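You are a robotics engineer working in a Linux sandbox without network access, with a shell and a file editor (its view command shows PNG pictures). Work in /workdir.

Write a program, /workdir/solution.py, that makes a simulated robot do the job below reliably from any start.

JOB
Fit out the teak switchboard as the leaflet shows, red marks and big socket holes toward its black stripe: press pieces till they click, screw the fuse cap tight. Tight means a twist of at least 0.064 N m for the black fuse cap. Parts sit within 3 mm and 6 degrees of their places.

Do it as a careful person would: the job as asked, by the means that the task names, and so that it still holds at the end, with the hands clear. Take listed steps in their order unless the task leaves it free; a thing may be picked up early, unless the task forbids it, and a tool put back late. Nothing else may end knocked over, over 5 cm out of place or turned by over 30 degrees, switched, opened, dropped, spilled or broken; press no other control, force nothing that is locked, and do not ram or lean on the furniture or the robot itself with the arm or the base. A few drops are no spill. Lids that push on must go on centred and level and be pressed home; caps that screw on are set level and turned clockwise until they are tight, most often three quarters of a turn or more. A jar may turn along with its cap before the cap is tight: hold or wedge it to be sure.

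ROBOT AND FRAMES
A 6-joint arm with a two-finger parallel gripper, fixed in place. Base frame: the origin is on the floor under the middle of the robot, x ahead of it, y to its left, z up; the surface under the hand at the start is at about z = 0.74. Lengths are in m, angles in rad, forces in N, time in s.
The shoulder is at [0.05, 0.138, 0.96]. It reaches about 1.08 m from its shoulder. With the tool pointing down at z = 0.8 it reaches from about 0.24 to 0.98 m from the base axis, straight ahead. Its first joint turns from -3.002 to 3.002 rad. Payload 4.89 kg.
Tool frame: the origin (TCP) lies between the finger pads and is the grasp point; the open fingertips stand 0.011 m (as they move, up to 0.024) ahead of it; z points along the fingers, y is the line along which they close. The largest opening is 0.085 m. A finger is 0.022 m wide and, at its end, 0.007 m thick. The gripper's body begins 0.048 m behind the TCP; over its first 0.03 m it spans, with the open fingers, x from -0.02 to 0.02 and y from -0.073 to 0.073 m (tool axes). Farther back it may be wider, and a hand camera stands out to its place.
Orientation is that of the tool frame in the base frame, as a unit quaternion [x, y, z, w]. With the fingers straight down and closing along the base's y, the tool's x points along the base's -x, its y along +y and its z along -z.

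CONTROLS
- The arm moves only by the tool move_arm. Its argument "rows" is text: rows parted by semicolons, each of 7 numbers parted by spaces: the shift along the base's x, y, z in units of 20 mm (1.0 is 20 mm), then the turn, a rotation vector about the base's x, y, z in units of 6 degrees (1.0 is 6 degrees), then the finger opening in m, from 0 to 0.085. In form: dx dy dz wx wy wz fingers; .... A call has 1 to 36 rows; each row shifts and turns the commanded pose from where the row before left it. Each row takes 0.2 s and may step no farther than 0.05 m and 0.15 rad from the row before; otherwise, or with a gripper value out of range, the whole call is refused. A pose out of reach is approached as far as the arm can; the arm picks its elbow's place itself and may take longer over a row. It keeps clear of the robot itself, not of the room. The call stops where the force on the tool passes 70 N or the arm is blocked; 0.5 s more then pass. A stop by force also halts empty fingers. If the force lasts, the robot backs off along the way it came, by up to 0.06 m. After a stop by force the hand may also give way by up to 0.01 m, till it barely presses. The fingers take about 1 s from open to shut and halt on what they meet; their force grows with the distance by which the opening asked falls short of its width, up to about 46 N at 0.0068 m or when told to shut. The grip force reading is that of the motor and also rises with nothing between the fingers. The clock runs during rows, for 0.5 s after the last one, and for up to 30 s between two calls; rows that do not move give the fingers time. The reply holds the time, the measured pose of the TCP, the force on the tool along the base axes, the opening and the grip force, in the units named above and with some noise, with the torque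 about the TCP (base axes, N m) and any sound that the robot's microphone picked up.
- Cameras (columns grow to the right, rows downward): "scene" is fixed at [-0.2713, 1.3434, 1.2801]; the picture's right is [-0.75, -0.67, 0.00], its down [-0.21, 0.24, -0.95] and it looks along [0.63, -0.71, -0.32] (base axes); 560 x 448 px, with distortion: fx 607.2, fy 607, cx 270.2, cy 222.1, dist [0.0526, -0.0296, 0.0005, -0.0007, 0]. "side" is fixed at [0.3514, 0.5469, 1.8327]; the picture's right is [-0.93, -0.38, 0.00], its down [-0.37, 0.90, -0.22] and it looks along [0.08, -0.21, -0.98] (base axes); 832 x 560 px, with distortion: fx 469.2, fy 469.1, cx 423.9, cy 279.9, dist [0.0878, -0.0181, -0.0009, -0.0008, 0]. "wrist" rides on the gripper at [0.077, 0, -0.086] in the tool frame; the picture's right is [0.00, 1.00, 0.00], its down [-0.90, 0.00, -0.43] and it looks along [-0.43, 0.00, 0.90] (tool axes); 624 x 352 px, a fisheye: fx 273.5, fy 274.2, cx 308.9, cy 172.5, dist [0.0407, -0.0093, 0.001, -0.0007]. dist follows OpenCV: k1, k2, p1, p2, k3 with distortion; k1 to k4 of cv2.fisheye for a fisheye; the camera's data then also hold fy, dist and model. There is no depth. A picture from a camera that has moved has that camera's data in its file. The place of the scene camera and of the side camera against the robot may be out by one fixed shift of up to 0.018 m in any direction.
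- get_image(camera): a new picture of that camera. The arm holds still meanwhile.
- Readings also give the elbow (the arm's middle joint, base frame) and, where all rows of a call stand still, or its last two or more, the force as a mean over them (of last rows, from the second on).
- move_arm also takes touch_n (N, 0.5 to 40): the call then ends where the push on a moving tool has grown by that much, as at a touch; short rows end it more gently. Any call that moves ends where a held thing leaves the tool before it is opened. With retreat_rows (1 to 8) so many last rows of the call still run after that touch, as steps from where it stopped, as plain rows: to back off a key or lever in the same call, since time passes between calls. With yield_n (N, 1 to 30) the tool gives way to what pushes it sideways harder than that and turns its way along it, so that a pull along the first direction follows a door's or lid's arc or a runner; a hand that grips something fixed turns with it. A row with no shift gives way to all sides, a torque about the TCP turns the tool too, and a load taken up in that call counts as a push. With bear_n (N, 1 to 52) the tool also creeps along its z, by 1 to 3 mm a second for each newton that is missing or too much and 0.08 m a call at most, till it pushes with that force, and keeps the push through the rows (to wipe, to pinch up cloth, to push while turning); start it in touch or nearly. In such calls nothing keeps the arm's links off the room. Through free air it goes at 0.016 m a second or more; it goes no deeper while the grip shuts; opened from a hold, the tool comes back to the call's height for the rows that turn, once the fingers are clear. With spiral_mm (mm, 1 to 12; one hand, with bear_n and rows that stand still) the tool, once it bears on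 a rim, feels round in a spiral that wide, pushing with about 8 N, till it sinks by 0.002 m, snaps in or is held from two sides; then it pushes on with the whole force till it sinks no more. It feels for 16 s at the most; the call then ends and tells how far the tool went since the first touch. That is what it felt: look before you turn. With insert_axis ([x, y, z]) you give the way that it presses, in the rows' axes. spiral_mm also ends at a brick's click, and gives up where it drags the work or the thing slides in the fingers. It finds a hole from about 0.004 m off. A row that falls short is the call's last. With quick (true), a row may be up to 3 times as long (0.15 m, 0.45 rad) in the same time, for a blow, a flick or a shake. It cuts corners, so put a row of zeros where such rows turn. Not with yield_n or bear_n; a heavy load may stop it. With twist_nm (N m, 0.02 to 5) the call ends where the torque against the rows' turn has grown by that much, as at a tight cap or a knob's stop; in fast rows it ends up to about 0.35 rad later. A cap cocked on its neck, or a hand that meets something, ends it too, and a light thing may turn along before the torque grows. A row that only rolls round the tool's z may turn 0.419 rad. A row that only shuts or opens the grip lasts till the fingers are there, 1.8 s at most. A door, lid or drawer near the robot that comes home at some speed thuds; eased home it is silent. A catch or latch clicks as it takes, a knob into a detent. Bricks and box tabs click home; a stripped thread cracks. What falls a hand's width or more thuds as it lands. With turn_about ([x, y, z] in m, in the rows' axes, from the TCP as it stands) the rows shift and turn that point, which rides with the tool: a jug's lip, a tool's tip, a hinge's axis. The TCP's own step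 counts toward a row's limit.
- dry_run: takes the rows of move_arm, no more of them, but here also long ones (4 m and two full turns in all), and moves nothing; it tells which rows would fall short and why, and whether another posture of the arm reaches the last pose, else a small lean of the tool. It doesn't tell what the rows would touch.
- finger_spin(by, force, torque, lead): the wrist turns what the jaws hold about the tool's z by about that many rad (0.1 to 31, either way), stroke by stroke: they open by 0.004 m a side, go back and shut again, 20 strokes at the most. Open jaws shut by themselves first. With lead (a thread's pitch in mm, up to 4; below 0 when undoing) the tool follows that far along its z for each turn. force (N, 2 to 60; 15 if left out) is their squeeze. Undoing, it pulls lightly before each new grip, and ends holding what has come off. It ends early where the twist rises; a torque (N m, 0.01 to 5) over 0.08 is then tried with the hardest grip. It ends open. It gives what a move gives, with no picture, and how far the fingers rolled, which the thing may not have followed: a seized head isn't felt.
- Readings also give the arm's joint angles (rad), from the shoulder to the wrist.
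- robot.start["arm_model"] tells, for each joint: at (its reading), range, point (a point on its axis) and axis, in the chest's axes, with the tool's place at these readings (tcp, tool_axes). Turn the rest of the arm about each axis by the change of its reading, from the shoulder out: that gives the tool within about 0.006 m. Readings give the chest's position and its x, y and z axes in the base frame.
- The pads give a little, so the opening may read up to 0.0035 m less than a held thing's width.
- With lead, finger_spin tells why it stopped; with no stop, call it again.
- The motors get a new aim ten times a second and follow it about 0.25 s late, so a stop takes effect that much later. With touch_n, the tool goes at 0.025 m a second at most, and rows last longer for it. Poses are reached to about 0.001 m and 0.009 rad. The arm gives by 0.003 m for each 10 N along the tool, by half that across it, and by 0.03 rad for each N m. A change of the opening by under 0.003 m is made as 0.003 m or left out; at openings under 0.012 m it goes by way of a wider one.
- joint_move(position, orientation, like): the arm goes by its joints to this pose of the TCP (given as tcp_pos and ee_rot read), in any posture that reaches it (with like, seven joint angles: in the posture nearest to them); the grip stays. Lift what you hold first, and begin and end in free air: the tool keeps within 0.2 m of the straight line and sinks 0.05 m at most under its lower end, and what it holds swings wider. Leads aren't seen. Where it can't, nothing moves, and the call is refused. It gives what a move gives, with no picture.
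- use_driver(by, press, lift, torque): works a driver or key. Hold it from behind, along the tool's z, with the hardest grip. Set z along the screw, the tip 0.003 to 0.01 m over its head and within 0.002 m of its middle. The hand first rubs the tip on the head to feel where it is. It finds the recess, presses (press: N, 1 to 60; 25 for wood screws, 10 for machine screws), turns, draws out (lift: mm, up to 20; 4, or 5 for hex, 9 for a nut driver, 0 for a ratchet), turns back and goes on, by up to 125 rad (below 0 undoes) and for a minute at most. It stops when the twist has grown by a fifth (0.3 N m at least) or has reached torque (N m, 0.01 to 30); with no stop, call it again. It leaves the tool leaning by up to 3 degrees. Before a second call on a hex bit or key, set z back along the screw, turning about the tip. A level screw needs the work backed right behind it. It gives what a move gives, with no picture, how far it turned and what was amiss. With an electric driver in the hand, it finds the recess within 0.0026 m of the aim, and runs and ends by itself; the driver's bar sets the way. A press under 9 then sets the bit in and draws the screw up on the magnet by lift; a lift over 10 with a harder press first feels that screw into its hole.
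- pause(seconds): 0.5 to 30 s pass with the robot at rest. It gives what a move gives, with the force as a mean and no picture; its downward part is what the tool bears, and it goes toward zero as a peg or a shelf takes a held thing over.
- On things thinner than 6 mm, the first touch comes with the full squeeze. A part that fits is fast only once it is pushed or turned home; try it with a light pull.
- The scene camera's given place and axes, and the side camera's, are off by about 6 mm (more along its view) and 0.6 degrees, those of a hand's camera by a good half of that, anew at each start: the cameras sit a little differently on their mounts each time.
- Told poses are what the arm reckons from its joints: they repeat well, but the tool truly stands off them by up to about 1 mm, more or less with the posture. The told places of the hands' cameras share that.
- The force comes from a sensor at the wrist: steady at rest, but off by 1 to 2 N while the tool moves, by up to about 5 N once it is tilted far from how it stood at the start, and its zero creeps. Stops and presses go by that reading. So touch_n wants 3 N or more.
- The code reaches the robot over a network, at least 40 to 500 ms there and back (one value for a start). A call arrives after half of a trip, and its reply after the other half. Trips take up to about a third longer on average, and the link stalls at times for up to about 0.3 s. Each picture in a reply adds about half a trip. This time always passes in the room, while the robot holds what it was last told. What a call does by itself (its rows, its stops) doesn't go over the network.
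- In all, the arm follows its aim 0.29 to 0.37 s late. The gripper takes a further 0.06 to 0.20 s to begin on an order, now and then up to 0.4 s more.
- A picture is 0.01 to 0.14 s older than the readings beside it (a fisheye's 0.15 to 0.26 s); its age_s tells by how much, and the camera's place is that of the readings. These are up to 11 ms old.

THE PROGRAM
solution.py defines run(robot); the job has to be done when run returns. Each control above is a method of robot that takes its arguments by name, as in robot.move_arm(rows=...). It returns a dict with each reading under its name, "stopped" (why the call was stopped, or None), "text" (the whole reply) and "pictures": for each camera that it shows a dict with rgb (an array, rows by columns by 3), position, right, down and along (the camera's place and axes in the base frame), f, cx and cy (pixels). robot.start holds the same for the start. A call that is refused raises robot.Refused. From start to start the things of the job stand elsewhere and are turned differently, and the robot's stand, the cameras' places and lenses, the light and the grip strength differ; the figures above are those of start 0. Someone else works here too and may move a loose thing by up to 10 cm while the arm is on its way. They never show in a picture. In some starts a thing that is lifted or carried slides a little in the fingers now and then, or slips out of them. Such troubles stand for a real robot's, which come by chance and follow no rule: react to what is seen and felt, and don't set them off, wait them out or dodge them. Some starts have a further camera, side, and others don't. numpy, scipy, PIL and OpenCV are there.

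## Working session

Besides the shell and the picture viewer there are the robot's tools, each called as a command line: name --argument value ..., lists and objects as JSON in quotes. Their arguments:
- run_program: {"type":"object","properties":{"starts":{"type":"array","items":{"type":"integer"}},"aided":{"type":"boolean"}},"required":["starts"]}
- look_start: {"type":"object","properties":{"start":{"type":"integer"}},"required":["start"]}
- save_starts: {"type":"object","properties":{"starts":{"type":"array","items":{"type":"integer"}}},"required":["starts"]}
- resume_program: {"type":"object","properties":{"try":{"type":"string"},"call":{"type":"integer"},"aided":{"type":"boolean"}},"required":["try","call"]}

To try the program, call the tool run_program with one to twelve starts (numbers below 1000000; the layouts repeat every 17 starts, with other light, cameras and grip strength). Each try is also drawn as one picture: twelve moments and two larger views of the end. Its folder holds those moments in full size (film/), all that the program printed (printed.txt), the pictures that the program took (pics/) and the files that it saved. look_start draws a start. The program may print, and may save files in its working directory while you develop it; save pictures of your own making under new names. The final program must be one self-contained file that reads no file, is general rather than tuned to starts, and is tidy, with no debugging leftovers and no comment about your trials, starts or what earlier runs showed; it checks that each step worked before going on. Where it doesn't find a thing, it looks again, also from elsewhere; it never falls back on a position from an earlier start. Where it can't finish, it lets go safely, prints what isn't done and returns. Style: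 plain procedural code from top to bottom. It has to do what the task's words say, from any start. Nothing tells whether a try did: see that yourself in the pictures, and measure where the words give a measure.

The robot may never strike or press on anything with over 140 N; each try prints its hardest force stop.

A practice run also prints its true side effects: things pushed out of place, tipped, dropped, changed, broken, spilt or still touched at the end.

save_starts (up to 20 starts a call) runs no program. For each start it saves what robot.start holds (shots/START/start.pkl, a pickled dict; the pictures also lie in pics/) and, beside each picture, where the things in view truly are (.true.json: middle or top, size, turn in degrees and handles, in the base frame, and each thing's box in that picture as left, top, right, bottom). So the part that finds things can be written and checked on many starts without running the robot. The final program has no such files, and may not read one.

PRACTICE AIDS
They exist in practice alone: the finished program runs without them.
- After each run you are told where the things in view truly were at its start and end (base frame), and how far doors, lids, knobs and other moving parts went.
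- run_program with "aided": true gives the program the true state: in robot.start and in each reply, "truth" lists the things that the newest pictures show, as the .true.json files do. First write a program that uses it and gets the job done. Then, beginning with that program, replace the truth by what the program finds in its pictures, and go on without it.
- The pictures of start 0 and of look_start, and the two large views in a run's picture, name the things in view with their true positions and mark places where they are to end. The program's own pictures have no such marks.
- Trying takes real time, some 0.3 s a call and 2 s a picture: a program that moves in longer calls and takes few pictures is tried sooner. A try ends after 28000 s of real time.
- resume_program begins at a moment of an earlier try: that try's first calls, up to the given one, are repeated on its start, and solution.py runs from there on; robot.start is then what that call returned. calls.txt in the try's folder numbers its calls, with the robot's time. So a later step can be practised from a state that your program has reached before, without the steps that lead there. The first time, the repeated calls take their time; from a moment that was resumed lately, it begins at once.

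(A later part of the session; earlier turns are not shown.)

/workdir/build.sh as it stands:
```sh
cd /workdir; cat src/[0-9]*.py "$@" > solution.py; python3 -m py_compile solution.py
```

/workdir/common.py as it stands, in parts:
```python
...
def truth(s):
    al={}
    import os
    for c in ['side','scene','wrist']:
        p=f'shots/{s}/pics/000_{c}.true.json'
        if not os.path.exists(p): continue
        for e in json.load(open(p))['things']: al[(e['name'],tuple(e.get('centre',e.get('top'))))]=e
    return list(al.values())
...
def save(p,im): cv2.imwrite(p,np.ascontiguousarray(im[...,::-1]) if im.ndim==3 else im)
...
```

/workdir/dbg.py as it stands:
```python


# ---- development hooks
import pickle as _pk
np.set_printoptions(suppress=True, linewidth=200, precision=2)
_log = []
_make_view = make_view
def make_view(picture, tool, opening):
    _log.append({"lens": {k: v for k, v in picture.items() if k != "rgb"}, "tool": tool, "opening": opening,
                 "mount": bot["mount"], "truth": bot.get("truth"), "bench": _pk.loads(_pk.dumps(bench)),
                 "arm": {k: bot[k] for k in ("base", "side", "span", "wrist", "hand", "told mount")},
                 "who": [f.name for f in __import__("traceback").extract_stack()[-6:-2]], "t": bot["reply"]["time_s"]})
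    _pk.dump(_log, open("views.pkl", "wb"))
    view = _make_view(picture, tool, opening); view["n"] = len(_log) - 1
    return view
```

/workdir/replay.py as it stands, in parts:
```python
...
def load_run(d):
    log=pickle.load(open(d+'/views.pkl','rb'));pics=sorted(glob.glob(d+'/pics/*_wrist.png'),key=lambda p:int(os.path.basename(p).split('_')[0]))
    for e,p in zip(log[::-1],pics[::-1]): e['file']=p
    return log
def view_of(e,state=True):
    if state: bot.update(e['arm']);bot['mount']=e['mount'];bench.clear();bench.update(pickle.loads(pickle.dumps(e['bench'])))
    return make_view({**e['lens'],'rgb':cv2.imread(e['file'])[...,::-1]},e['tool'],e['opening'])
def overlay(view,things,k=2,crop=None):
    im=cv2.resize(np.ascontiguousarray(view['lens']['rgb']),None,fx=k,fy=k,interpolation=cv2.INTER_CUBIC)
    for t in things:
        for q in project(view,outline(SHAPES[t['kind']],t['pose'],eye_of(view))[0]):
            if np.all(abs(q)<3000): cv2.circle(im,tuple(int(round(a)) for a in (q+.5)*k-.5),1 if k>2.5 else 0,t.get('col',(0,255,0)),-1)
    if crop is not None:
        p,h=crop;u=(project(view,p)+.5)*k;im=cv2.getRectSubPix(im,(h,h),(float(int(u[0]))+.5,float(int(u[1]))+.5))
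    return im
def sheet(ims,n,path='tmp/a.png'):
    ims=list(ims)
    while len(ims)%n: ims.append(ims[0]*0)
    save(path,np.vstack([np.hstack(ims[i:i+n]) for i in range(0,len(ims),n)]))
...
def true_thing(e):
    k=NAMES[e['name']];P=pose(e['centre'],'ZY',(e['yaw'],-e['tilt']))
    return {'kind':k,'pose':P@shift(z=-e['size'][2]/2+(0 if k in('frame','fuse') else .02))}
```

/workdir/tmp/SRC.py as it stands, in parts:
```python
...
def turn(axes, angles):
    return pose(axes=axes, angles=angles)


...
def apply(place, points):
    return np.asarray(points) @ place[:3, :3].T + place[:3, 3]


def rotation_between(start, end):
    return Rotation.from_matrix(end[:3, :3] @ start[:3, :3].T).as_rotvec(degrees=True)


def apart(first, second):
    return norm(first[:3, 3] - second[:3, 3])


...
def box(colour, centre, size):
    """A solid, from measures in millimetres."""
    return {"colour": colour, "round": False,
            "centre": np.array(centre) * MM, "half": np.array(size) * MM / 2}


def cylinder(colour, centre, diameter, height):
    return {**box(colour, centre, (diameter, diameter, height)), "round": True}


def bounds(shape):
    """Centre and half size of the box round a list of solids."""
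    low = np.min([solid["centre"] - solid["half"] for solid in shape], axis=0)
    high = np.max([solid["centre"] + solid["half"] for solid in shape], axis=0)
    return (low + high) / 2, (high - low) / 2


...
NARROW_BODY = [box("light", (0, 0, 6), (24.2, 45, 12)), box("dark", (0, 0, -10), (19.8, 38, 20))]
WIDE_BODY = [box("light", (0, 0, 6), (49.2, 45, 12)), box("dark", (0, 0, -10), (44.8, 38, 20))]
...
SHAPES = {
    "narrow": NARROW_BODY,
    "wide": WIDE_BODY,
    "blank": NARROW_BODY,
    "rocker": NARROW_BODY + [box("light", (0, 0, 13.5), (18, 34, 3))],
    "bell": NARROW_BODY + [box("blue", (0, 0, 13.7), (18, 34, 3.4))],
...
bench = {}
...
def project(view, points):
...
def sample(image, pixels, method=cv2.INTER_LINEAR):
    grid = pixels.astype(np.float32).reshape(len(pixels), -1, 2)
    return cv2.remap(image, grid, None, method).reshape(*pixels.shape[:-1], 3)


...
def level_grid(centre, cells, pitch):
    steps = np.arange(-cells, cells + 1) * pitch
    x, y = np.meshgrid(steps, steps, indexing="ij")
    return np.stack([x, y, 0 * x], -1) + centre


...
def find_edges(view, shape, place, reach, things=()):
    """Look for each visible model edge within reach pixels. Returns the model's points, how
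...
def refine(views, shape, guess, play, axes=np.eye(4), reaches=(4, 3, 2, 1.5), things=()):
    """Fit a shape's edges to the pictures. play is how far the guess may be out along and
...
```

run_program --starts '[0,3,4]'

```text
start 0: the program ran to its end; ended at 360 s after 201 calls; force stops 0; side effects: none; picture: runs/008_start0/film.png
truly, at the start (base frame, m): cartridge fuse middle [0.47, 0.68, 0.756], turned -90.0 degrees; socket module middle [0.571, 0.189, 0.756], turned -130.0 degrees; socket module middle [0.405, 0.123, 0.756], turned -12.0 degrees; rocker switch module middle [0.817, 0.125, 0.752], turned 64.0 degrees; rocker switch module middle [0.553, 0.057, 0.752], turned -161.0 degrees; rocker switch module middle [0.422, 0.367, 0.752], turned -120.0 degrees; rocker switch module middle [0.434, 0.207, 0.752], turned 137.0 degrees; rocker switch module middle [0.577, -0.055, 0.752], turned 74.0 degrees; rocker switch module middle [0.397, 0.044, 0.752], turned -10.0 degrees; fan regulator middle [0.399, 0.292, 0.761], turned 76.0 degrees; blue bell push middle [0.459, 0.27, 0.752], turned -175.0 degrees; blank module middle [0.681, 0.165, 0.752], turned -83.0 degrees; red pilot lamp middle [0.687, 0.027, 0.752], turned -166.0 degrees; fuse holder middle [0.467, -0.017, 0.752], turned -118.0 degrees; beige cover frame middle [0.705, 0.705, 0.757], turned -90.0 degrees; beige cover frame middle [0.591, 0.726, 0.757], turned -89.0 degrees
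truly, at the end (base frame, m): cartridge fuse middle [0.47, 0.68, 0.756], turned -90.0 degrees; socket module middle [0.571, 0.189, 0.756], turned -130.0 degrees; socket module middle [0.488, 0.116, 0.756], turned -12.0 degrees; rocker switch module middle [0.817, 0.125, 0.752], turned 64.0 degrees; rocker switch module middle [0.553, 0.057, 0.752], turned -161.0 degrees; rocker switch module middle [0.422, 0.367, 0.752], turned -120.0 degrees; rocker switch module middle [0.434, 0.207, 0.752], turned 137.0 degrees; rocker switch module middle [0.577, -0.055, 0.752], turned 74.0 degrees; rocker switch module middle [0.397, 0.044, 0.752], turned -10.0 degrees; fan regulator middle [0.399, 0.292, 0.761], turned 76.0 degrees; blue bell push middle [0.459, 0.27, 0.752], turned -175.0 degrees; blank module middle [0.681, 0.165, 0.752], turned -83.0 degrees; red pilot lamp middle [0.687, 0.027, 0.752], turned -166.0 degrees; fuse holder middle [0.467, -0.017, 0.752], turned -118.0 degrees; beige cover frame middle [0.705, 0.705, 0.757], turned -90.0 degrees; beige cover frame middle [0.591, 0.726, 0.757], turned -89.0 degrees
board [600.13 409.58 784.75] -90.09
{} [ 0.27  0.17 -0.13] 0.8696 [0.4, 0.0, 0.5] None
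{} [ 0.31 -0.07  0.1 ] 0.8386 [0.0, 0.2, 0.3] None
{} [ 0.25 -0.05 -0.22] 0.8133 [-0.5, -0.3, 0.4] None
{'rest': 8, 'bear_n': 8, 'insert_axis': [0, 0, -1]} [ 0.2  -0.04 -4.98] 0.8085 [-1.8, -1.0, 7.6] None
{} [-0.1  -0.04 -3.3 ] 0.8552 [0.3, 0.1, -0.5] None
{} [ 0.  -0.1 -0.1] 0.8585 [-0.2, -0.3, -0.9] None
board [600.13 409.58 784.68]
82.5 2 ['k', 'w', 'n', 'w', 'w', 'n', 'n', 'n', 'n', 'c', 'n', 'n', 'n', 'n', 'n', 'k']
359.3
________________________________________________________________________________________________________________________________________________________________________________________________________________________________________________________________________________________________________________________________________________________________________________________________________________________________________________________________________________________________________________________________________________________________________________________________________________________________________________________________________________________________________________________________________________________________________________________________________________________________________________________________________________________________________________________________________________________________________________________________________________________________________________________________________________________________________________________________________________________________________________________________________________________________________________

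start 3: the program ran to its end; ended at 301 s after 196 calls; force stops 0; side effects: none; picture: runs/008_start3/film.png
truly, at the start (base frame, m): cartridge fuse middle [0.52, 0.58, 0.756], turned -90.0 degrees; socket module middle [0.721, -0.213, 0.756], turned 36.0 degrees; socket module middle [0.616, -0.017, 0.756], turned 150.0 degrees; rocker switch module middle [0.816, 0.059, 0.752], turned 7.0 degrees; rocker switch module middle [0.783, -0.007, 0.752], turned -104.0 degrees; rocker switch module middle [0.448, 0.308, 0.752], turned 24.0 degrees; rocker switch module middle [0.474, 0.143, 0.752], turned -171.0 degrees; rocker switch module middle [0.482, -0.081, 0.752], turned -130.0 degrees; rocker switch module middle [0.697, -0.084, 0.752], turned -7.0 degrees; fan regulator middle [0.523, -0.196, 0.761], turned -119.0 degrees; blue bell push middle [0.593, 0.13, 0.752], turned 149.0 degrees; blank module middle [0.629, -0.139, 0.752], turned 57.0 degrees; red pilot lamp middle [0.81, 0.24, 0.752], turned -82.0 degrees; fuse holder middle [0.671, 0.112, 0.752], turned -27.0 degrees; beige cover frame middle [0.787, 0.619, 0.752], turned -93.0 degrees; beige cover frame middle [0.652, 0.626, 0.757], turned -92.0 degrees
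truly, at the end (base frame, m): cartridge fuse middle [0.52, 0.58, 0.756], turned -90.0 degrees; socket module middle [0.721, -0.213, 0.756], turned 36.0 degrees; socket module middle [0.616, -0.017, 0.756], turned 150.0 degrees; rocker switch module middle [0.816, 0.059, 0.752], turned 7.0 degrees; rocker switch module middle [0.783, -0.007, 0.752], turned -104.0 degrees; rocker switch module middle [0.448, 0.308, 0.752], turned 24.0 degrees; rocker switch module middle [0.474, 0.143, 0.752], turned -171.0 degrees; rocker switch module middle [0.482, -0.081, 0.752], turned -130.0 degrees; rocker switch module middle [0.697, -0.084, 0.752], turned -7.0 degrees; fan regulator middle [0.523, -0.196, 0.761], turned -119.0 degrees; blue bell push middle [0.593, 0.13, 0.752], turned 149.0 degrees; blank module middle [0.629, -0.139, 0.752], turned 57.0 degrees; red pilot lamp middle [0.81, 0.24, 0.752], turned -82.0 degrees; fuse holder middle [0.671, 0.112, 0.752], turned -27.0 degrees; beige cover frame middle [0.787, 0.619, 0.752], turned -93.0 degrees; beige cover frame middle [0.652, 0.626, 0.757], turned -92.0 degrees
board [650.18 310.32 784.21] -90.11
{} [-0.32  0.05 -0.12] 0.8691 [0.3, -0.1, -0.3] None
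{} [-0.06  0.04 -0.19] 0.8378 [0.1, 1.0, 0.3] None
{} [ 0.06  0.03 -0.35] 0.8126 [0.4, 0.0, 0.2] None
{'rest': 8, 'bear_n': 8, 'insert_axis': [0, 0, -1]} [ 0.04 -0.07 -4.18] 0.8087 [-2.1, -0.7, 8.9] None
{} [-0.36  0.03 -3.3 ] 0.8554 [0.4, 0.3, -0.8] None
{} [-0.1 -0.1 -0.5] 0.8581 [0.4, 0.2, -0.8] None
board [650.18 310.32 784.88]
68.0 2 ['k', 'w', 'n', 'n', 'n', 'n', 'w', 'n', 'n', 'n', 'n', 'n', 'c', 'n', 'w']
300.4
________________________________________________________________________________________________________________________________________________________________________________________________________________________________________________________________________________________________________________________________________________________________________________________________________________________________________________________________________________________________________________________________________________________________________________________________________________________________________________________________________________________________________________________________________________________________________________________________________________________________________________________________________________________________________________________________________________________________________________________________________________________________________________________________________________________________________________________________________________________________________________________________________________________________________________

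start 4: the program crashed; ended at 80 s after 50 calls; force stops 0; side effects: none; picture: runs/008_start4/film.png
truly, at the start (base frame, m): cartridge fuse middle [0.53, -0.205, 0.756], turned -135.0 degrees; socket module middle [0.246, -0.65, 0.756], turned -47.0 degrees; socket module middle [0.289, -0.402, 0.756], turned 41.0 degrees; rocker switch module middle [0.331, -0.834, 0.752], turned 175.0 degrees; rocker switch module middle [0.309, -0.696, 0.752], turned -72.0 degrees; rocker switch module middle [0.176, -0.798, 0.752], turned 85.0 degrees; rocker switch module middle [0.008, -0.694, 0.752], turned 141.0 degrees; rocker switch module middle [0.163, -0.508, 0.752], turned -37.0 degrees; rocker switch module middle [0.345, -0.617, 0.753], turned -123.0 degrees; fan regulator middle [0.21, -0.55, 0.761], turned 50.0 degrees; blue bell push middle [0.084, -0.775, 0.752], turned -111.0 degrees; blank module middle [0.255, -0.78, 0.752], turned 55.0 degrees; red pilot lamp middle [0.145, -0.618, 0.752], turned 77.0 degrees; fuse holder middle [0.449, -0.718, 0.752], turned 81.0 degrees; beige cover frame middle [0.714, -0.354, 0.757], turned -135.0 degrees; beige cover frame middle [0.629, -0.269, 0.757], turned -135.0 degrees
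truly, at the end (base frame, m): cartridge fuse middle [0.53, -0.205, 0.756], turned -135.0 degrees; socket module middle [0.246, -0.65, 0.756], turned -47.0 degrees; socket module middle [0.289, -0.402, 0.756], turned 41.0 degrees; rocker switch module middle [0.331, -0.834, 0.752], turned 175.0 degrees; rocker switch module middle [0.309, -0.696, 0.752], turned -72.0 degrees; rocker switch module middle [0.176, -0.798, 0.752], turned 85.0 degrees; rocker switch module middle [0.008, -0.694, 0.752], turned 141.0 degrees; rocker switch module middle [0.163, -0.508, 0.752], turned -37.0 degrees; rocker switch module middle [0.345, -0.617, 0.753], turned -123.0 degrees; fan regulator middle [0.21, -0.55, 0.761], turned 50.0 degrees; blue bell push middle [0.084, -0.775, 0.752], turned -111.0 degrees; blank module middle [0.255, -0.78, 0.752], turned 55.0 degrees; red pilot lamp middle [0.145, -0.618, 0.752], turned 77.0 degrees; fuse holder middle [0.449, -0.718, 0.752], turned 81.0 degrees; beige cover frame middle [0.714, -0.354, 0.757], turned -135.0 degrees; beige cover frame middle [0.629, -0.269, 0.757], turned -135.0 degrees
board [ 430.6  -488.4   784.29] -135.08
{} [-0.23 -0.11 -0.51] 0.8688 [-0.2, 0.4, -0.3] None
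{} [ 0.02 -0.39  0.79] 0.8388 [-0.3, -0.2, -0.3] None
{} [-0.09 -0.31 -0.17] 0.813 [-0.2, 0.3, -0.4] None
{'rest': 8, 'bear_n': 8, 'insert_axis': [0, 0, -1]} [-0.17  0.15 -4.94] 0.8082 [-0.4, 1.2, 7.1] None
{} [-0.27 -0.15 -3.1 ] 0.8551 [-0.3, -0.2, -0.8] None
{} [ 0.  -0.2 -0.1] 0.8582 [-0.1, -0.3, -0.6] None
board [ 430.6  -488.4   784.38]
79.1 2 ['n', 'k', 'n', 'n', 'n', 'w', 'n', 'n', 'n', 'n', 'c', 'n', 'w', 'k', 'n', 'w']
Traceback (most recent call last):
  File "solution.py", line 889, in run
    for p in sorted(ps+fr+[bl],key=lambda p:(inv(T)@p['pose'])[0,3]):
             ~~~~~~^^^^^^^^^^^^^^^^^^^^^^^^^^^^^^^^^^^^^^^^^^^^^^^^^
  File "solution.py", line 889, in <lambda>
    for p in sorted(ps+fr+[bl],key=lambda p:(inv(T)@p['pose'])[0,3]):
                                                    ~^^^^^^^^
TypeError: 'NoneType' object is not subscriptable
```

```bash
cd /workdir
cat > t2.py <<'E'
from replay import *
ims=[]
for s in (0,3):
    log=load_run(f'runs/008_start{s}')
    for e in [e for e in log if e['truth']][::2]:
        p=e['truth'];v=view_of(e)
        if p['kind']!='frame': ims.append(overlay(v,[],2,(apply(p['pose'],bounds(SHAPES[p['kind']])[0]),220)))
sheet(ims,6)
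E
python3 t2.py
```

```text
(no output)
```

View /workdir/tmp/a.png

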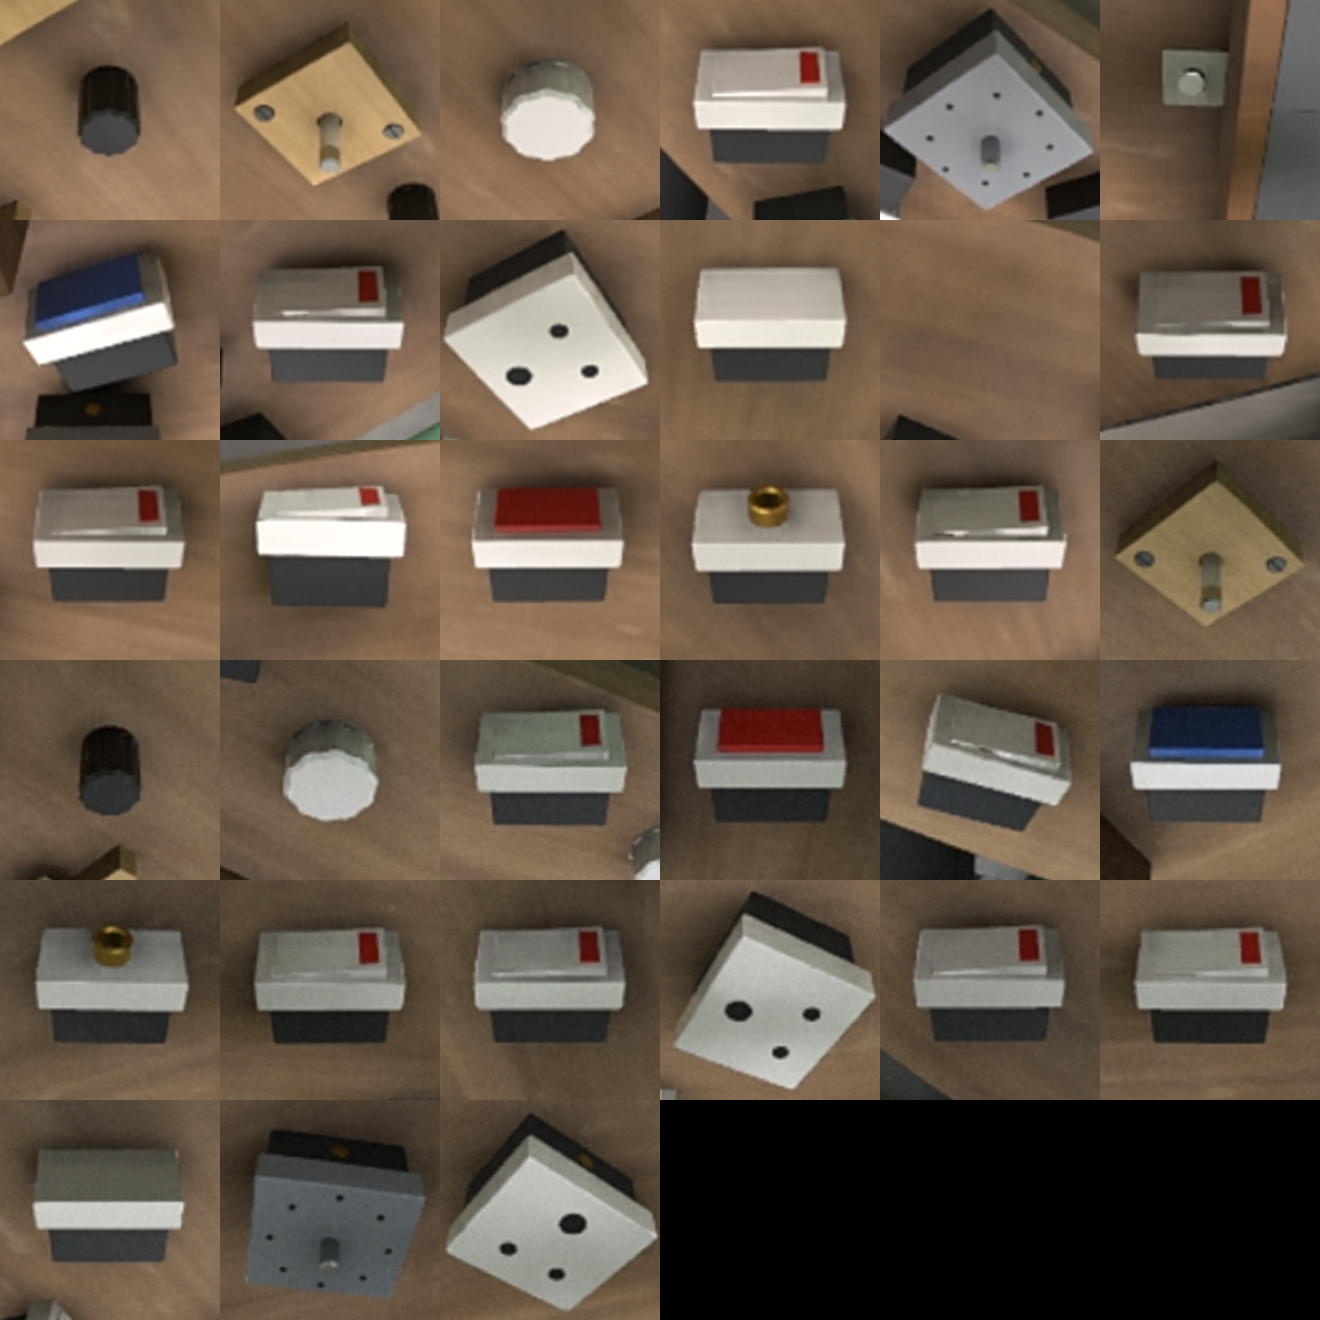

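```bash
cd /workdir; cat > m3.py <<'E'
from replay import *
np.set_printoptions(precision=2)
D={}
for s in (0,3):
    log=load_run(f'runs/008_start{s}');L=[e for e in log if e['truth']];T=[true_thing(e) for e in truth(s)]
    for a,b in zip(L[::2],L[1::2]):
        p=a['truth'];k=p['kind'];P=p['pose']
        if k in('narrow','wide'):
            t=min(T,key=lambda t:apart(t['pose'],P));k=t['kind']
            P=min((P@turn('Z',q) for q in (0,90,180,270)),key=lambda Q:norm(rotation_between(Q,t['pose'])))
        D.setdefault(k,[]).append((s,a,b,P))
def fit(k,f,x0,sel=None):
    out=[];ims=[]
    for s,a,b,P in D[k][:4]:
        V=[view_of(a),view_of(b)];x=np.array(x0,float)
        for it in range(6):
            P,sup=refine(V,f(x),P,(3,3,2,1,1,4),reaches=(3,2) if it<2 else (1.5,))
            def cost(x):
                m=np.concatenate([find_edges(v,f(x),P,2)[2] for v in V]);m=np.nan_to_num(m,nan=2);return np.mean(m*m/(m*m+.5))
            for i in range(len(x)):
                c=[(cost(x+d*np.eye(len(x))[i]),d) for d in np.linspace(-1,1,9)*(2 if it<2 else .5)];x[i]+=min(c)[1]
        print(k,s,x,round(sup,2),'z',round((P[2,3]-bench['table'][2,3])*1e3,1))
        SHAPES['t']=f(x)
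        if len(ims)<2: ims+=[overlay(v,[{'kind':'t','pose':P}],3,(apply(P,bounds(f(x))[0]),300)) for v in V]
    return ims
I=[]
I+=fit('knob',lambda x:[cylinder('light',(0,0,x[1]/2),x[0],x[1])],[29.5,17])
I+=fit('cap',lambda x:[cylinder('dark',(0,0,x[1]/2),x[0],x[1])],[20,23])
I+=fit('block',lambda x:[box('beige',(0,0,6),(44,44,12)),cylinder('dark',(0,0,6+x[1]/2),x[0],x[1]-12)],[6,32])
I+=fit('bell',lambda x:NARROW_BODY+[box('blue',(0,0,12+x[2]/2),x)],[18,34,3.4])
I+=fit('lamp',lambda x:NARROW_BODY+[box('blue',(0,0,12+x[2]/2),x)],[18,32,3])
I+=fit('rocker',lambda x:NARROW_BODY+[box('red',(0,x[2],x[3]),(x[0],x[1],.1))],[12,5,12,16])
I+=fit('holder',lambda x:NARROW_BODY+[cylinder('blue',(0,0,12+x[1]/2),*x)],[12,7])
I+=fit('regulator',lambda x:WIDE_BODY+[cylinder('blue',(0,0,12+x[1]/2),*x)],[6,11])
fit('frame',lambda x:[box("beige",(0,s*(x[1]+x[3])/4,x[4]/2),(x[0],(x[1]-x[3])/2,x[4])) for s in(-1,1)]+[box("beige",(s*(x[0]+x[2])/4,0,x[4]/2),((x[0]-x[2])/2,x[3],x[4])) for s in(-1,1)],[234,82,202,47,7])
sheet(I,4)
E
python3 m3.py
```

```text
knob 0 [29.62 16.62] 0.88 z -0.4
knob 0 [26.12 15.75] 0.1 z 16.9
knob 3 [29.25 16.75] 0.83 z -0.6
cap 0 [19.62 23.  ] 0.88 z -0.4
cap 3 [19.62 22.88] 0.88 z -0.4
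block 0 [ 6. 32.] 0.84 z -0.2
block 3 [ 5.88 31.88] 0.83 z -0.4
bell 0 [18.62 33.5   3.4 ] 0.84 z 11.6
bell 3 [18.62 33.62  3.27] 0.74 z 11.4
lamp 0 [17.   31.12  2.88] 0.89 z 11.9
lamp 3 [17.38 31.38  2.88] 0.9 z 11.6
rocker 0 [ 8.75  4.   12.5  17.  ] 0.88 z 11.6
rocker 0 [13.88  5.88 12.12 15.12] 0.82 z 12.4
rocker 0 [14.    5.88 12.   15.25] 0.84 z 12.1
rocker 0 [ 9.12  2.88 10.25 14.75] 0.8 z 12.7
holder 0 [12.25  6.  ] 0.9 z 12.3
holder 3 [11.62  7.  ] 0.84 z 11.4
regulator 0 [6.12 9.88] 0.92 z 19.9
regulator 3 [ 5.88 10.5 ] 0.83 z 19.1
frame 0 [233.75  81.75 201.38  47.12   6.75] 0.87 z 13.9
frame 0 [234.    81.38 201.75  47.     6.62] 0.86 z 13.9
frame 3 [235.88  83.5  201.62  48.5    6.75] 0.42 z 6.1
frame 3 [233.75  81.25 201.38  46.88   6.75] 0.86 z 13.5
```

View /workdir/tmp/a.png

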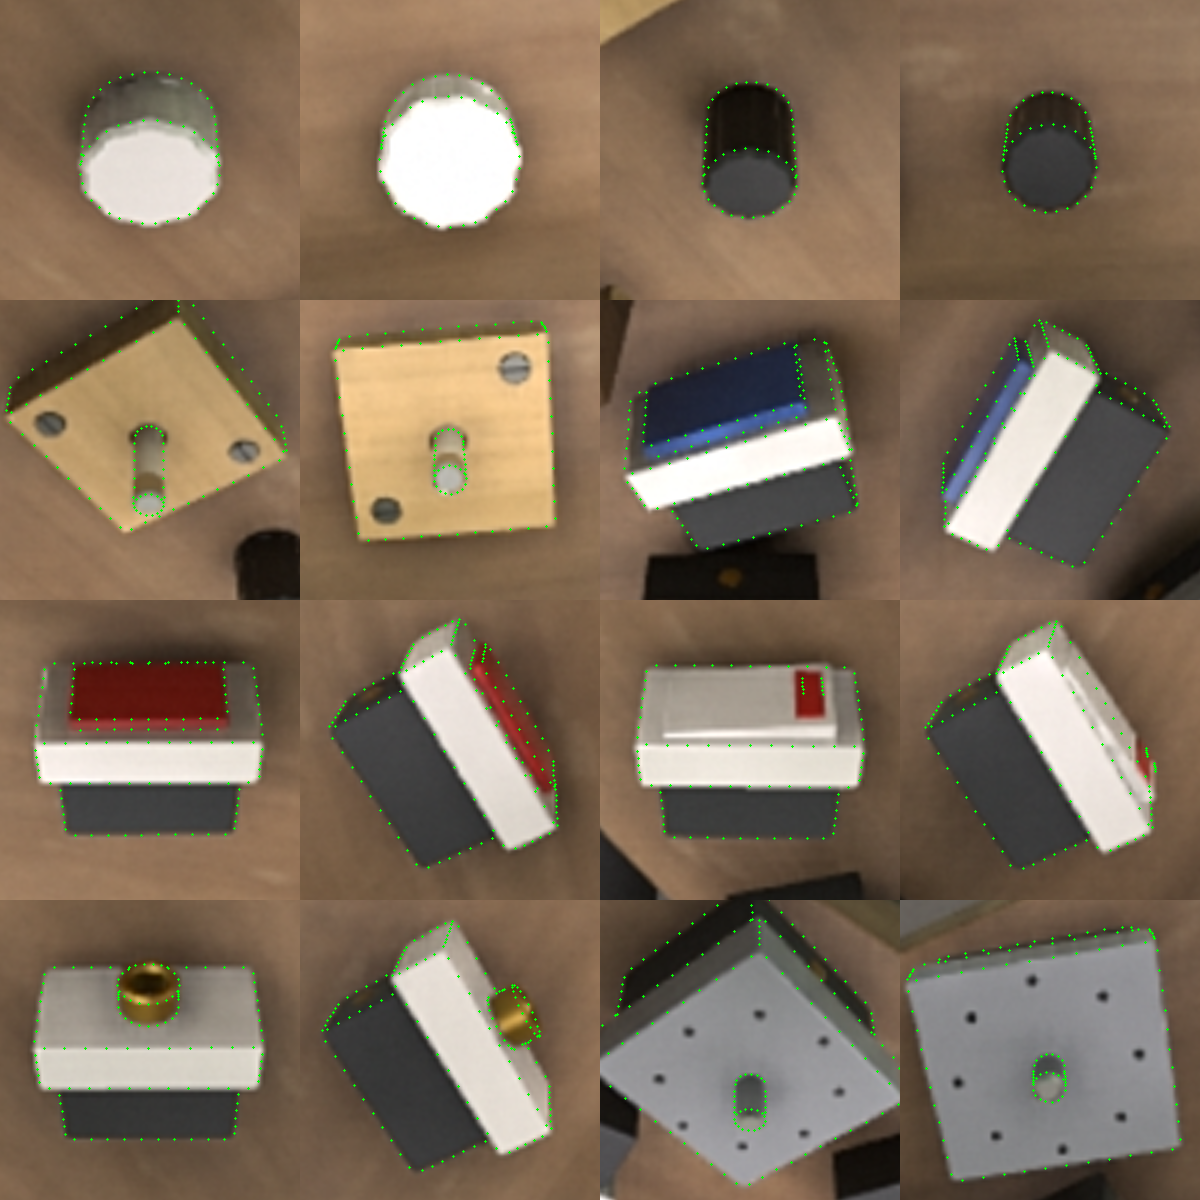

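```bash
cd /workdir; cat > t2.py <<'E'
from replay import *
ims=[]
log=load_run('runs/008_start3');L=[e for e in log if e['truth'] and e['truth']['kind']=='frame']
S=[e for e in log if e['who'][-1]=='look_at' and not e['truth']]
def orth(v,c,h):
    g=apply(bench['table'],level_grid((c[0],c[1],h),200,.001));im=np.ascontiguousarray(np.rot90(sample(np.ascontiguousarray(v['lens']['rgb']),project(v,g))))
    im=cv2.resize(im,(624,624));k=624/401
    for x in range(-200,201,50):
        cv2.line(im,(int((x+200.5)*k),0),(int((x+200.5)*k),624),(0,255,255),1) if x%100==0 else 0;cv2.putText(im,str(int(x+c[0]*1e3)),(int((x+200.5)*k),12),0,.4,(255,255,0))
        cv2.line(im,(0,int((200.5-x)*k)),(624,int((200.5-x)*k)),(0,255,255),1) if x%100==0 else 0;cv2.putText(im,str(int(x+c[1]*1e3)),(0,int((200.5-x)*k)),0,.4,(255,255,0))
    return im
a=np.hstack([orth(view_of(S[3]),(-.3,.0),.014),orth(view_of(S[1]),(-.3,.0),.002)])
b=np.hstack([overlay(view_of(e),[e['truth']],1) for e in L[:2]])
save('tmp/a.png',np.vstack([a,b]))
E
python3 t2.py
```

```text
(no output)
```

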